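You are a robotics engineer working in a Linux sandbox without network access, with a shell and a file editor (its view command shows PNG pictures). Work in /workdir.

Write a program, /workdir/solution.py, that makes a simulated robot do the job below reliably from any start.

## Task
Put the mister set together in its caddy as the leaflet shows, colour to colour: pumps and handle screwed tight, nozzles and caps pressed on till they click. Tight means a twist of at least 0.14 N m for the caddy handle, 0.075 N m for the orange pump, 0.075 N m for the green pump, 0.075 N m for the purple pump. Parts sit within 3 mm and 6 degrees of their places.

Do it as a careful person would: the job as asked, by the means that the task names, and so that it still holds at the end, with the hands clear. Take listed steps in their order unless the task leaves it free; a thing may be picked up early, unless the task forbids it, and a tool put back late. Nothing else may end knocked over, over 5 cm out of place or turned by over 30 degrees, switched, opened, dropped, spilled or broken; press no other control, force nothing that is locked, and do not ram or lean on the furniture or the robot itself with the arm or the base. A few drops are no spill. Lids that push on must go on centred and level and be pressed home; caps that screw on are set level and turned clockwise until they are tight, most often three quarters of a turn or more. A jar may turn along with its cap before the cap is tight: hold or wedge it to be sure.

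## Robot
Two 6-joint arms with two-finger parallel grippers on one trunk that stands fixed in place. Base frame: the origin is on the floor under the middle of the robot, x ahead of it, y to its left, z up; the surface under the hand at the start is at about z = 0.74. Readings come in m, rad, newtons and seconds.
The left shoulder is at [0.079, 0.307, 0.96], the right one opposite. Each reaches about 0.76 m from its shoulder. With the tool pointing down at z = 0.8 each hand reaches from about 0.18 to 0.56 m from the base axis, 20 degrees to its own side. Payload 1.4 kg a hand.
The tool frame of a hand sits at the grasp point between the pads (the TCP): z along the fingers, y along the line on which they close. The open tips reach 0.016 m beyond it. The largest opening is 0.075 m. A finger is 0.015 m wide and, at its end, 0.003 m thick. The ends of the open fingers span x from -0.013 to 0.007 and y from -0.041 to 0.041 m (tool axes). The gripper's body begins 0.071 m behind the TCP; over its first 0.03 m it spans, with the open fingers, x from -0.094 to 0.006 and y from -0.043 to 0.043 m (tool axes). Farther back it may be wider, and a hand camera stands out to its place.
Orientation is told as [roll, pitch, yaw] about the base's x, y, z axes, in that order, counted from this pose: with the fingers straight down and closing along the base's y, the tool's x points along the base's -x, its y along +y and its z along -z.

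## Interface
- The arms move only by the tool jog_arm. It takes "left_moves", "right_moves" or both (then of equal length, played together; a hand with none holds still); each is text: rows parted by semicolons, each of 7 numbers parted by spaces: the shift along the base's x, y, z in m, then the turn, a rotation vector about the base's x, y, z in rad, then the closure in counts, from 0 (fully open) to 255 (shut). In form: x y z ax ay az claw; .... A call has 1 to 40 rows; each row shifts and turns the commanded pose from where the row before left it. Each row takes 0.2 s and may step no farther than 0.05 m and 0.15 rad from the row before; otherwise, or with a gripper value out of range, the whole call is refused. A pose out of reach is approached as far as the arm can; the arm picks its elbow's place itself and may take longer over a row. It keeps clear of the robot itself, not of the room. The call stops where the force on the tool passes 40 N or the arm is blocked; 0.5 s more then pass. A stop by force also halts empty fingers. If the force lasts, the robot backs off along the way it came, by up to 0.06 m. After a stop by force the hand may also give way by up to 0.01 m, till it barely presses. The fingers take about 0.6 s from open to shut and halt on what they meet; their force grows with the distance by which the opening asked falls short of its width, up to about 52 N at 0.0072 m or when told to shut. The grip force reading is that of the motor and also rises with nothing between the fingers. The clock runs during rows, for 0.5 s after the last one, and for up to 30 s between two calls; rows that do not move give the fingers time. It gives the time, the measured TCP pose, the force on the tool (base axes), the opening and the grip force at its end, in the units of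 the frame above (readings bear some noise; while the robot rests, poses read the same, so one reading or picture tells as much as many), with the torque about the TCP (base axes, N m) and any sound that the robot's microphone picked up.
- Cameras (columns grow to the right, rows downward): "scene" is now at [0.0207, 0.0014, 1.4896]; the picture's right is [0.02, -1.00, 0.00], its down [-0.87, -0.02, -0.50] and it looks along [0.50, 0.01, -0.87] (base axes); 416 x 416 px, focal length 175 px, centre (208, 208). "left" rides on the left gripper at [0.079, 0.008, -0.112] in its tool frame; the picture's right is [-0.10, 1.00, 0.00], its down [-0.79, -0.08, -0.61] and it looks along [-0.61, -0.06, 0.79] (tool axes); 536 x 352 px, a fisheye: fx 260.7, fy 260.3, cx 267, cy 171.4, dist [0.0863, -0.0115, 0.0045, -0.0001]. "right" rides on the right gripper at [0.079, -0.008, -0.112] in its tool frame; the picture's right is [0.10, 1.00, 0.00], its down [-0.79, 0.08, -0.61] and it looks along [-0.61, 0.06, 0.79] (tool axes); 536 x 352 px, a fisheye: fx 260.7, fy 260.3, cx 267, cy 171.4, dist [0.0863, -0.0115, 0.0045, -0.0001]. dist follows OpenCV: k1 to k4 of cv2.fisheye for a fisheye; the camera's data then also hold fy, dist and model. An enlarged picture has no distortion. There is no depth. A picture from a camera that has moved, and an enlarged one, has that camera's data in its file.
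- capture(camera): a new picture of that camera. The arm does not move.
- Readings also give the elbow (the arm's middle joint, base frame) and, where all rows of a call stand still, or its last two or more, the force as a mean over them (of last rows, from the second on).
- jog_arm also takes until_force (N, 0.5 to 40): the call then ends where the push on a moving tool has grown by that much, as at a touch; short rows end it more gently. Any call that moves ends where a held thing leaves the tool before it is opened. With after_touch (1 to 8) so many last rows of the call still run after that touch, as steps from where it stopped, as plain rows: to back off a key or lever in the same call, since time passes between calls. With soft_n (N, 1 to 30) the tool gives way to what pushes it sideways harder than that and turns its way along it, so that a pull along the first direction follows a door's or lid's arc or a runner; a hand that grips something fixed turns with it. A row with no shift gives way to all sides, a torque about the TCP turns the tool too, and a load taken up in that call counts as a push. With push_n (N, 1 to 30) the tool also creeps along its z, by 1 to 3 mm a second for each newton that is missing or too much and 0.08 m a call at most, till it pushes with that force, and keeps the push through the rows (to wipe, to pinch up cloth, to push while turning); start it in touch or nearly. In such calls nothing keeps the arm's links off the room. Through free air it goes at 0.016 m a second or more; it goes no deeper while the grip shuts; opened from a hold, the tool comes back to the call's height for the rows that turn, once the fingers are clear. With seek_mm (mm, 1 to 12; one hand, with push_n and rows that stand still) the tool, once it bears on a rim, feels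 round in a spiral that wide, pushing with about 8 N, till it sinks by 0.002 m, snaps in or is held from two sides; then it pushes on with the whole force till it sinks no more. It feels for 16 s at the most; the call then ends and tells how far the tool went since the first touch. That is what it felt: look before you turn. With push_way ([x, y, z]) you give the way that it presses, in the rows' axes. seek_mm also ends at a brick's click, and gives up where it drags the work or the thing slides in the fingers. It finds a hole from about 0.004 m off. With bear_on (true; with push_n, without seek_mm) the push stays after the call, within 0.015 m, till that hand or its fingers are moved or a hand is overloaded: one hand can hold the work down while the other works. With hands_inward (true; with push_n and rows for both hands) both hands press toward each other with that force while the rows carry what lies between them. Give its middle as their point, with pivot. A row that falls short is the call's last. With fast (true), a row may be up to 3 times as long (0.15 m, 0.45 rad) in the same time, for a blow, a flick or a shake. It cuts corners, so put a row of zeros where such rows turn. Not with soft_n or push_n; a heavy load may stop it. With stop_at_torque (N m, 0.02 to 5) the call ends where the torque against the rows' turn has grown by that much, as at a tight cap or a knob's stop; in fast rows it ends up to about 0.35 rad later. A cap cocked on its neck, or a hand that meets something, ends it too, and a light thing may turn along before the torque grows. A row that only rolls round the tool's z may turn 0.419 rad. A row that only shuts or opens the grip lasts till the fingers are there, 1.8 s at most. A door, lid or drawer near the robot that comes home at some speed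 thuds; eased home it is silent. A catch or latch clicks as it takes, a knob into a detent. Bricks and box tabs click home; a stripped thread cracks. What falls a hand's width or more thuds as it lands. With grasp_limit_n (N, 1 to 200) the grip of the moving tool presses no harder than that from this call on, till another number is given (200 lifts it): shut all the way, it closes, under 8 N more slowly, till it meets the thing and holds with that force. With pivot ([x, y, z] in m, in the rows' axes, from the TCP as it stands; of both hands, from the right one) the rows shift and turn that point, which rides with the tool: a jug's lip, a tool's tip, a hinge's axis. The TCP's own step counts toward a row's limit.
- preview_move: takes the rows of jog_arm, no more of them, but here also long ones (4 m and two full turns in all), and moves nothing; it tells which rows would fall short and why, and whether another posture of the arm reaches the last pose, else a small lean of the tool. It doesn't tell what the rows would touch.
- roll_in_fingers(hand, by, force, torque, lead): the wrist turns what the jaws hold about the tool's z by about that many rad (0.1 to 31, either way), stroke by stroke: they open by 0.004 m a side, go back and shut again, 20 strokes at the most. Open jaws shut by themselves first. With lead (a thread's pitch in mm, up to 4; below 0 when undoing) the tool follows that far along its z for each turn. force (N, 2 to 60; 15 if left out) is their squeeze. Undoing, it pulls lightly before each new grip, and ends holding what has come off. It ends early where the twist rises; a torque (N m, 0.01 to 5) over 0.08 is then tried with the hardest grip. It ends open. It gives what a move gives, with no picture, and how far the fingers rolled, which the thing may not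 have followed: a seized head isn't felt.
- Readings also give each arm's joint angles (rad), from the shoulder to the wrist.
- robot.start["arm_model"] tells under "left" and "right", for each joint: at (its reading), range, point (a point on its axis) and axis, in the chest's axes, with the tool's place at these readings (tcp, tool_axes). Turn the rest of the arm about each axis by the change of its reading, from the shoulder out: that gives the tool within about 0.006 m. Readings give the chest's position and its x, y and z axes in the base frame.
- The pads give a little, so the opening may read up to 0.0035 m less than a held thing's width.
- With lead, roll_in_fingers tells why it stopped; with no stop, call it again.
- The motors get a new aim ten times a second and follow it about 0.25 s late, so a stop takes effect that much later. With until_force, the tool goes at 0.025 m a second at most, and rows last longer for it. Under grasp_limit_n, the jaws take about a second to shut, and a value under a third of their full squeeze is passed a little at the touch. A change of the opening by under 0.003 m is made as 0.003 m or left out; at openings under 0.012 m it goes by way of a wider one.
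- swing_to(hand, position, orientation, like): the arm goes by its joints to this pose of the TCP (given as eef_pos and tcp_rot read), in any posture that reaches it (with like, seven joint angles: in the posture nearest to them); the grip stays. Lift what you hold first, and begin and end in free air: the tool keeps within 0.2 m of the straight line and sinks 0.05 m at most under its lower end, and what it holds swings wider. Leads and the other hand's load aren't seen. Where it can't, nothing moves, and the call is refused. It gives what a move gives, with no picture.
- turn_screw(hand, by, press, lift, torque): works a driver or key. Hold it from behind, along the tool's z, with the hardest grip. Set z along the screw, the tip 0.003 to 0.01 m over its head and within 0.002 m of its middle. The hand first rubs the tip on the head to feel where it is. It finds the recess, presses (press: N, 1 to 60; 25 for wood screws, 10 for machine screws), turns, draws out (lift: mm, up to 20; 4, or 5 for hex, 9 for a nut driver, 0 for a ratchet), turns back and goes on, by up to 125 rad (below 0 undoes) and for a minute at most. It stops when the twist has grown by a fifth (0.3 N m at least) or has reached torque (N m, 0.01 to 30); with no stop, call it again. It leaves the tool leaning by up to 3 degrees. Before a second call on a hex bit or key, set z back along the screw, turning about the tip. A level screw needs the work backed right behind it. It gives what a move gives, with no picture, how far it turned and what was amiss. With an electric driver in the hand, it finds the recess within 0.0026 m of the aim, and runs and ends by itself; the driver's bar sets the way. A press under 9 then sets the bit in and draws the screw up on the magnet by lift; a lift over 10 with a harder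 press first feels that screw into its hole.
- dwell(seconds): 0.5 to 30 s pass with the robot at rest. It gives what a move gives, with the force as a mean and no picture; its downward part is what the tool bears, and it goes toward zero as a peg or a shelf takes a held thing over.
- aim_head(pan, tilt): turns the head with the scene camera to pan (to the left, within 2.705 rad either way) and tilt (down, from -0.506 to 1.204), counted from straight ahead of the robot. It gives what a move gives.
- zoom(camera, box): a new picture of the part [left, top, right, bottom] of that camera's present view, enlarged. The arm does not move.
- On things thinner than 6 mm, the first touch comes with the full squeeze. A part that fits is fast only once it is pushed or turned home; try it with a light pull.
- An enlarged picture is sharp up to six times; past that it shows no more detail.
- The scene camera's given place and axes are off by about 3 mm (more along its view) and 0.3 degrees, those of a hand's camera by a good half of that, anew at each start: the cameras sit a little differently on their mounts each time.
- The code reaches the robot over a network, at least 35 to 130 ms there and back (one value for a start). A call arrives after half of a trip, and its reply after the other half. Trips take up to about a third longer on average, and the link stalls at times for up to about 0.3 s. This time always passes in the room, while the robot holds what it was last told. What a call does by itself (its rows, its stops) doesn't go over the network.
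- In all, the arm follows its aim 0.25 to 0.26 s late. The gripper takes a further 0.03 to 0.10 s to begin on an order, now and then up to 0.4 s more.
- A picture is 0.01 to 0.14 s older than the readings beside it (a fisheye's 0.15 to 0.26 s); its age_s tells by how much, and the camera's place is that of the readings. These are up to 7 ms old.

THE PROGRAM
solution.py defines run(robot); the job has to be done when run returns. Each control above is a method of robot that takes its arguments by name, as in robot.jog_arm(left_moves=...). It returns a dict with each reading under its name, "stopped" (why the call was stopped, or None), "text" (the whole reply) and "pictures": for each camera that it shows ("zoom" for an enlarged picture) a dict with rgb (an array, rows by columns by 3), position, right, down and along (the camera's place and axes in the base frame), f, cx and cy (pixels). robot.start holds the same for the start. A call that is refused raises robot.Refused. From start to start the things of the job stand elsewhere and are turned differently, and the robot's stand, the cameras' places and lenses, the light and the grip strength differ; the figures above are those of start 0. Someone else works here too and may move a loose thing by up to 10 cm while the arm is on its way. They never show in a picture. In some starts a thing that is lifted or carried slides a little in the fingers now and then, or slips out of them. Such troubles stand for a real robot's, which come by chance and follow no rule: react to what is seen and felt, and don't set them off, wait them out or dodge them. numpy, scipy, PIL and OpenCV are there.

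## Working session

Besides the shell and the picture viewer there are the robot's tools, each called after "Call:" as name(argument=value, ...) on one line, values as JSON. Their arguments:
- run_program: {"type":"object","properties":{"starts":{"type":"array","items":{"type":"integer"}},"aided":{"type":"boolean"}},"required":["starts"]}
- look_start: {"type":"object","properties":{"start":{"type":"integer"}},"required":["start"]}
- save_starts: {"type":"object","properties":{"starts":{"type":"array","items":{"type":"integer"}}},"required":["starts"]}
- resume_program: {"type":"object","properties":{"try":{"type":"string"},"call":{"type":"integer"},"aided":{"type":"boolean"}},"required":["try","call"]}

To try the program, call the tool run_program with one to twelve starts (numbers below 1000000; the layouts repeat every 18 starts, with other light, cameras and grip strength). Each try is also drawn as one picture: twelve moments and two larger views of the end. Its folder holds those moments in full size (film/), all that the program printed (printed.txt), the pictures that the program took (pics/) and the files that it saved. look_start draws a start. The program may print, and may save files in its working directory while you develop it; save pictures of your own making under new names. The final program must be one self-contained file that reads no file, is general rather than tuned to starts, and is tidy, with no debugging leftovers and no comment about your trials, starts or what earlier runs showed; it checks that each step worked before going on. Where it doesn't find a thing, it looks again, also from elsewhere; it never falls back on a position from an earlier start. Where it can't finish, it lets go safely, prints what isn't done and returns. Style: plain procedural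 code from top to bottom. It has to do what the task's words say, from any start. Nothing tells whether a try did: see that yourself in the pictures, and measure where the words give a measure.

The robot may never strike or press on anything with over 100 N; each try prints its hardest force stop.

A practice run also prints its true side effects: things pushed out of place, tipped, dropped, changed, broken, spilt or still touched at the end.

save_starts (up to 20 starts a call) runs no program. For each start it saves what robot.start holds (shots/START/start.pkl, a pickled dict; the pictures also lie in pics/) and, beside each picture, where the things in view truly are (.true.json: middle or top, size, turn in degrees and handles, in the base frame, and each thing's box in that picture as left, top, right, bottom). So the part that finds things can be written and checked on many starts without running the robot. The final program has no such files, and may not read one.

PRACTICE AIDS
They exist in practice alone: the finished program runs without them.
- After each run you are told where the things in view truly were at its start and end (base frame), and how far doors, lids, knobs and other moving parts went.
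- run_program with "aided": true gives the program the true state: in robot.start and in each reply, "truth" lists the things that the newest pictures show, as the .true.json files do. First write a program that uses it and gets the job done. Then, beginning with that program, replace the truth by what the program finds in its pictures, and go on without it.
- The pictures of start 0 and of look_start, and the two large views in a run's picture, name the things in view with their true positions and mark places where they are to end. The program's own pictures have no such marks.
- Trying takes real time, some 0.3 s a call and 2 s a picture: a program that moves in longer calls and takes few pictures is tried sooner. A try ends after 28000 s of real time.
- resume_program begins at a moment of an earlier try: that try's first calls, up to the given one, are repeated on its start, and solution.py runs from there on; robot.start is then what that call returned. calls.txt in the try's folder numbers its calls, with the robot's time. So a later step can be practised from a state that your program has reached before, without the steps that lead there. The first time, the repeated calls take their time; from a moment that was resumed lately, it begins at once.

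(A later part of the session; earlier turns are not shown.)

```bash
cd /workdir && wc -l src/*.py && ls runs | tail -20
```

```text
    72 src/dev.py
    65 src/devhook.py
    41 src/kin.py
   221 src/p1_geometry.py
   155 src/p2_motion.py
   137 src/p3_shapes.py
   185 src/p4_vision.py
    84 src/p5_calibration.py
   143 src/p6_planning.py
   359 src/p7_survey.py
   284 src/p8_handling.py
   436 src/p9_assembly.py
    33 src/vis.py
  2215 total
035_start36
035_start40
036_start40
037_start40
038_start40
039_start37
039_start38
039_start39
039_start41
039_start42
039_start43
039_start44
039_start46
039_start47
039_start48
039_start52
039_start53
040_start42
040_start43
040_start44
```

```bash
cd /workdir && cat src/p1_geometry.py src/p2_motion.py
```

```text
"""Put the mister set together in its caddy, in the order of the leaflet.

Lengths are in metres and poses are 4 x 4 matrices. A part's pose has its origin at the part's foot and its z along
the part's axis. "Motor" angles are those that the robot reads; "link" angles include the calibrated errors.
"""
import itertools

import cv2
import numpy as np
from scipy.optimize import least_squares
from scipy.spatial.transform import Rotation

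HANDS = ('left', 'right')
COLOURS = ('orange', 'green', 'purple')
MM = 0.001
UP = np.array([0.0, 0.0, 1.0])
FINGERS_DOWN = np.diag([-1.0, 1.0, -1.0, 1.0])

world = {}   # the robot, its last reading, the table and its map
arms = {}    # for each hand: kinematics, calibration, command, grip and load
things = {}  # for each name: kind, colour, pose and state


class Trouble(Exception):
    """A step did not go as it should."""


class Stopped(Trouble):
    """The robot ended a move early."""


# ---------------------------------------------------------------- poses

def shift(vector):
    pose = np.eye(4)
    pose[:3, 3] = vector
    return pose


def turn(vector):
    pose = np.eye(4)
    pose[:3, :3] = cv2.Rodrigues(np.asarray(vector, float))[0]
    return pose


def nudge(six):
    """The pose given by a shift and a rotation vector."""
    return shift(six[:3]) @ turn(six[3:])


def rotation_vector(pose):
    return Rotation.from_matrix(pose[..., :3, :3]).as_rotvec()


def six_of(pose):
    return np.concatenate([pose[..., :3, 3], rotation_vector(pose)], axis=-1)


def inverse(pose):
    return np.linalg.inv(pose)


def apply(pose, points):
    return np.asarray(points) @ pose[:3, :3].T + pose[:3, 3]


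def unit(vector):
    return vector / np.maximum(length(vector), 1e-12)[..., None]


def length(vector):
    return np.linalg.norm(vector, axis=-1)


def angle_between(a, b):
    return float(np.arctan2(length(np.cross(a, b)), np.dot(a, b)))


def swing(a, b):
    """The shortest turn that takes direction a to direction b."""
    axis = np.cross(a, b)
    if length(axis) < 1e-9:
        axis = np.cross(a, [0.6, 0.8, 0.0])
    return turn(unit(axis) * angle_between(a, b))


def about(point, motion):
    return shift(point) @ motion @ shift(-np.asarray(point))


def heading(vector):
    return float(np.arctan2(vector[1], vector[0]))


def level(yaw):
    return np.array([np.cos(yaw), np.sin(yaw), 0.0])


def tool_pose(position, yaw, tilt=0.0):
    """Fingers down, leaning towards yaw by tilt; the jaws close level and the camera is on the side away from yaw."""
    return shift(position) @ turn(UP * yaw) @ turn([0, -tilt, 0]) @ FINGERS_DOWN


def is_lying(pose):
    return abs(pose[2, 2]) < 0.8


def between(a, b, share):
    pose = turn(rotation_vector(b @ inverse(a)) * share) @ a
    pose[:3, 3] = a[:3, 3] + (b[:3, 3] - a[:3, 3]) * share
    return pose


# ---------------------------------------------------------------- arm kinematics

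JOINTS = [0, 1, 3, 4, 5, 6]
SQUARE = np.array([0, 0, np.pi / 2, np.pi / 2, np.pi / 2, 0])


def build_arm(start, hand):
    model = start['arm_model'][hand]
    chest = np.array(start['chest position'])
    point = np.array(model['point'])[JOINTS] + chest
    axis = unit(np.array(model['axis'])[JOINTS])
    twist = np.zeros((6, 4, 4))
    for i in range(6):
        twist[i, :3, :3] = np.cross(np.eye(3), axis[i])
        twist[i, :3, 3] = np.cross(point[i], axis[i])
    tool = shift(np.array(model['tcp']) + chest)
    tool[:3, :3] = Rotation.from_matrix(np.array(model['tool_axes']).T).as_matrix()
    arm = dict(at=np.array(model['at'])[JOINTS], range=np.array(model['range'])[JOINTS], point=point, axis=axis,
               twist=twist, tool=tool)
    arm['square'] = chain(arm, SQUARE)
    return arm


def chain(arm, q):
    """The tool's pose and the joints' points and axes at the angles q, which may be a stack."""
    q = np.asarray(q)
    pose = np.broadcast_to(np.eye(4), q.shape[:-1] + (4, 4))
    points, axes = [], []
    for i, twist in enumerate(arm['twist']):
        points.append(pose[..., :3, :3] @ arm['point'][i] + pose[..., :3, 3])
        axes.append(pose[..., :3, :3] @ arm['axis'][i])
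        angle = (q[..., i] - arm['at'][i])[..., None, None]
        pose = pose @ (np.eye(4) + np.sin(angle) * twist + (1 - np.cos(angle)) * (twist @ twist))
    return pose @ arm['tool'], np.stack(points, -2), np.stack(axes, -2)


def jacobian(arm, q, point):
    _, points, axes = chain(arm, q)
    return np.vstack([np.cross(axes, point - points).T, axes.T])


def link_angles(arm, pose):
    """The elbow-up angles for a pose or a stack of poses, and how far (rad) they stay from every limit."""
    tool, point, axis = arm['square']
    wrist_in_tool = apply(inverse(tool), [point[5, 0], point[5, 1], point[4, 2]])
    wrist = pose[..., :3, :3] @ wrist_in_tool + pose[..., :3, 3] - point[0]
    azimuth = np.arctan2(wrist[..., 1], wrist[..., 0])
    out = np.stack([np.cos(azimuth), np.sin(azimuth), 0 * azimuth], -1)
    along = pose[..., :3, 2]
    side = np.arcsin(np.clip((along * np.cross(UP, out)).sum(-1), -1, 1))
    pitch = np.arctan2((along * out).sum(-1), -along[..., 2])
    shoulder, upper, fore, drop = point[1] - point[0], point[2] - point[1], point[3] - point[2], point[3, 2] - point[4, 2]
    a, b = np.hypot(upper[0], upper[2]), np.hypot(fore[0], fore[2])
    r = length(wrist[..., :2]) - drop * np.sin(pitch) - shoulder[0]
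    z = wrist[..., 2] + drop * np.cos(pitch) - shoulder[2]
    span, lean = np.hypot(r, z), np.arctan2(r, z)
    at_shoulder = np.arccos(np.clip((a * a + span * span - b * b) / (2 * a * span), -1, 1))
    at_wrist = np.arccos(np.clip((b * b + span * span - a * a) / (2 * b * span), -1, 1))
    q2 = lean - at_shoulder - np.arctan2(upper[0], upper[2])
    q3 = lean + at_wrist - np.arctan2(fore[0], fore[2]) + np.pi / 2 - q2
    x0 = -(np.cos(pitch)[..., None] * out + np.sin(pitch)[..., None] * UP)
    roll = np.arctan2((np.cross(x0, pose[..., :3, 0]) * along).sum(-1), (x0 * pose[..., :3, 0]).sum(-1))
    q = np.stack([azimuth * np.sign(axis[0, 2]), q2, q3, np.pi - pitch - q2 - q3,
                  np.pi / 2 + side * np.sign(axis[4, 0]), -roll * np.sign(axis[5, 2])], -1)
    room = np.minimum(q - arm['range'][:, 0], arm['range'][:, 1] - q).min(-1)
    return q, np.minimum(room, np.where(span < a + b, (at_shoulder + at_wrist) / 2 - 0.03, a + b - span - 0.03))


def weight_torque(arm, q):
    """Roughly the torque (N m) of the arm's own weight on each joint."""
    pose, points, axes = chain(arm, q)
    torque = np.zeros(np.shape(q))
    centres = [(points[..., i, :] + points[..., i + 1, :]) / 2 for i in (1, 2, 3)]
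    centres.append(points[..., 5, :] + 0.02 * pose[..., :3, 2])
    for centre, weight, joints in zip(centres, (14.0, 10.0, 8.0, 8.0), (2, 3, 4, 6)):
        moment = (np.cross(centre[..., None, :] - points, -weight * UP) * axes).sum(-1)
        torque[..., :joints] += moment[..., :joints]
    return torque


def joint_error(arm, q, slack, errors):
    """Link angles less motor angles: fixed offsets, sag under weight, and play on the side that slack tells."""
    return errors[:6] + errors[6:12] * weight_torque(arm, q) - errors[12:18] * slack


def base_error(arm, errors):
    return about(arm['point'][0], nudge(errors[24:30]))


def motor_angles(hand, pose):
    """The motor angles that truly bring the tool to a pose, and their room to the limits."""
    arm = arms[hand]
    q, room = link_angles(arm, inverse(base_error(arm, arm['errors'])) @ pose)
    motor = q - joint_error(arm, q, 0.0, arm['errors'])
    return motor, np.minimum(room, np.minimum(motor - arm['range'][:, 0], arm['range'][:, 1] - motor).min(-1))


def tool_at(hand, q, slack=0.0, errors=None):
    """Where the tool truly is at these motor angles."""
    arm = arms[hand]
    errors = arm['errors'] if errors is None else errors
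    return base_error(arm, errors) @ chain(arm, q + joint_error(arm, q, slack, errors))[0]


def tool_now(hand):
    return tool_at(hand, arms[hand]['q'], arms[hand]['slack'])


# ---------------------------------------------------------------- readings and motion

STIFFNESS = np.array([80.0, 80.0, 80.0, 10.5, 10.0, 10.0])         # N m per rad of each joint's servo
FRICTION_BAND = np.array([3.5, 11.0, 9.5, 6.0, 5.0, 6.0]) / 1000   # rad by which a moving joint trails its command
PLAY = 0.003
FULL_OPENING = 0.075


def read_pose(reading, hand):
    pose = shift(reading[hand + '_eef_pos'])
    pose[:3, :3] = Rotation.from_euler('xyz', reading[hand + '_tcp_rot']).as_matrix()
    return pose @ FINGERS_DOWN


def take_reading(reading):
    """Keep a reply: the motor angles, sharpened by the tool's pose, and the side on which each joint's play lies."""
    world['reading'] = reading
    for hand, arm in arms.items():
        q = np.array(reading[hand + '_joint angles'])[JOINTS]
        pose, seen = chain(arm, q)[0], read_pose(reading, hand)
        weight = np.array([10.0, 10.0, 10.0, 2.0, 2.0, 2.0])
        gap = np.r_[seen[:3, 3] - pose[:3, 3], rotation_vector(seen @ inverse(pose))] * weight
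        slope = jacobian(arm, q, pose[:3, 3]) * weight[:, None]
        q = q + np.linalg.solve(slope.T @ slope + np.eye(6), slope.T @ gap)
        arm['slack'] = np.clip(arm['slack'] + (q - arm.get('q', q)) / PLAY, -1, 1)
        arm['q'] = q
        arm['width'] = reading[hand + '_gripper_width']
        if arm['load']:
            things[arm['load']]['pose'] = tool_now(hand) @ arm['hold']
    return reading


def relax(hand):
    """Set the command to where the arm is, after a move that ended early."""
    arm = arms[hand]
    arm['aim'] = np.clip(arm['q'], arm['range'][:, 0] + 0.02, arm['range'][:, 1] - 0.02)
    pose = arm['command'] = chain(arm, arm['aim'])[0]
    angles = Rotation.from_matrix((pose @ FINGERS_DOWN)[:3, :3]).as_euler('xyz')
    take_reading(world['robot'].swing_to(hand=hand, position=pose[:3, 3].tolist(), orientation=angles.tolist(),
                                         like=np.insert(arm['aim'], 2, 0.0).tolist()))


def send(hand, aims, **options):
    """Command a list of motor angles, a row for each, splitting steps that would be too long."""
    arm = arms[hand]
    points = [arm['aim']]
    for aim in np.clip(aims, arm['range'][:, 0] + 0.012, arm['range'][:, 1] - 0.012):
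        ends = chain(arm, np.array([points[-1], aim]))[0]
        size = max(length(ends[1, :3, 3] - ends[0, :3, 3]) / 0.044, length(rotation_vector(ends[1] @ inverse(ends[0]))) / 0.135,
                   np.abs(aim - points[-1]).max() / 0.2)
        points.extend(np.linspace(points[-1], aim, int(size) + 2)[1:])
    rows = []
    for pose in chain(arm, np.array(points[1:]))[0]:
        # The robot rounds its rows, so each row makes up for what the last one left over.
        move = np.round(pose[:3, 3] - arm['command'][:3, 3], 4)
        spin = np.round(rotation_vector(pose @ inverse(arm['command'])), 4)
        arm['command'] = shift(move) @ about(arm['command'][:3, 3], turn(spin)) @ arm['command']
        rows.append('%.4f %.4f %.4f %.4f %.4f %.4f %d' % (*move, *spin, arm['claw']))
    for first in range(0, len(rows), 40):
        reading = take_reading(world['robot'].jog_arm(**{hand + '_moves': ';'.join(rows[first:first + 40])}, **options))
        if reading['stopped'] or hand + ' hand out of reach' in reading['text']:
            relax(hand)
            raise Stopped('the %s arm stopped: %s' % (hand, reading['stopped'] or 'out of reach'), reading)
    arm['aim'] = np.array(points[-1])
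    return reading


def follow(hand, path, pace=1.0, learn=True, extra=0.0):
    """Move smoothly through motor angles, leading each joint by its friction. Pace 1 is about 0.17 m a second."""
    arm = arms[hand]
    corners = np.vstack([arm['q'], path])
    fine = np.vstack([np.linspace(a, b, 8, endpoint=False) for a, b in zip(corners, corners[1:])] + [corners[-1]])
    poses = chain(arm, fine)[0]
    cost = np.maximum(length(np.diff(poses[:, :3, 3], axis=0)) / 0.036,
                      length(rotation_vector(poses[1:] @ inverse(poses[:-1]))) / 0.115) / pace
    run_length = np.r_[0, np.cumsum(cost + 1e-9)]
    count = int(np.ceil(run_length[-1]))
    speeds = np.ones(1) if count < 2 else np.r_[0.5, np.ones(count - 1), 0.5, 0.2]
    marks = np.cumsum(speeds) / speeds.sum() * run_length[-1]
    points = np.array([np.interp(marks, run_length, fine[:, j]) for j in range(6)]).T
    way = np.clip(np.diff(np.vstack([arm['q'], points]), axis=0) / (0.001 * speeds[:, None]), -1, 1)
    before = arm['q']
    reading = send(hand, points + arm['band'] * way - arm['bias'] + extra)
    if learn:
        miss = np.clip(arm['q'] - points[-1], -0.02, 0.02) * (np.abs(arm['q'] - before) > 0.01) * (np.abs(way[-1]) == 1)
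        arm['bias'] = arm['bias'] + 0.25 * miss
        arm['band'] = np.clip(arm['band'] - 0.1 * miss * way[-1], 0.4 * FRICTION_BAND, 2.5 * FRICTION_BAND)
    return reading


def line(hand, start, goal):
    """Motor angles along the straight line between two poses."""
    count = int(max(length(goal[:3, 3] - start[:3, 3]) / 0.012, length(rotation_vector(goal @ inverse(start))) / 0.08)) + 1
    return motor_angles(hand, np.array([between(start, goal, (k + 1) / count) for k in range(count)]))


def glide(hand, goal, pace=0.5, **options):
    """Move the tool along a straight line to a pose."""
    path, room = line(hand, tool_now(hand), goal)
    if room[-1] < -0.035:
        raise Trouble('a pose is out of reach of the %s arm' % hand)
    return follow(hand, path, pace, **options)


def rest(hand, rows=1, **options):
    return send(hand, [arms[hand]['aim']] * rows, **options)


def open_to(hand, width):
    arms[hand]['claw'] = int(np.clip(round(255 * (1 - width / FULL_OPENING)), 0, 255))
    rest(hand, 2)


def squeeze(hand, force):
    """Shut the fingers with a limited force and give the width that they stop at."""
    arms[hand]['claw'] = 255
    rest(hand, 4, grasp_limit_n=force)
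    return arms[hand]['width']


def descent(hand, goal, drop):
    """Motor angles straight down to a pose, 3 mm apart."""
    heights = np.linspace(drop, 0, int(round(drop / (3 * MM))) + 1)
    return motor_angles(hand, np.array([shift(UP * height) @ goal for height in heights]))[0]


def lead_down(hand, goal):
    """By how much the command must lead the joints against their friction on the way down to a pose."""
    path = descent(hand, goal, 12 * MM)
    return FRICTION_BAND * np.clip((path[-1] - path[0]) / 0.004, -1, 1) * [0, 1, 1, 1, 0, 0]


def plunge(hand, goal, drop, lead):
    """Rise above a pose and come straight down to it without a halt, so that no joint sticks."""
    path = descent(hand, goal, drop)
    return send(hand, [path[0] - lead, path[0] - lead, path[0] + lead / 2, *(path[1:] + lead)])


def bearing(hand, q, point, force):
    """By how much the command must lead the motor angles q for a point of the tool to bear down with a force."""
    torque = jacobian(arms[hand], q, apply(tool_at(hand, q), point))[:3].T @ (-UP * force)
    return torque * (1 / STIFFNESS + arms[hand]['errors'][6:12])


def sink(hand, depth, point, force):
    """Go on straight down from where the command stands, then bear down with a force at a point of the tool."""
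    arm = arms[hand]
    start = tool_now(hand)
    depths = np.linspace(0, depth, int(abs(depth) / (2.5 * MM)) + 2)
    path = motor_angles(hand, np.array([shift(-UP * d) @ start for d in depths]))[0]
    aims = arm['aim'] + path[1:] - path[0]
    load = bearing(hand, path[-1], point, force)
    return send(hand, [*aims, *np.linspace(aims[-1], aims[-1] + load, int(force / 3) + 2)[1:]])
```

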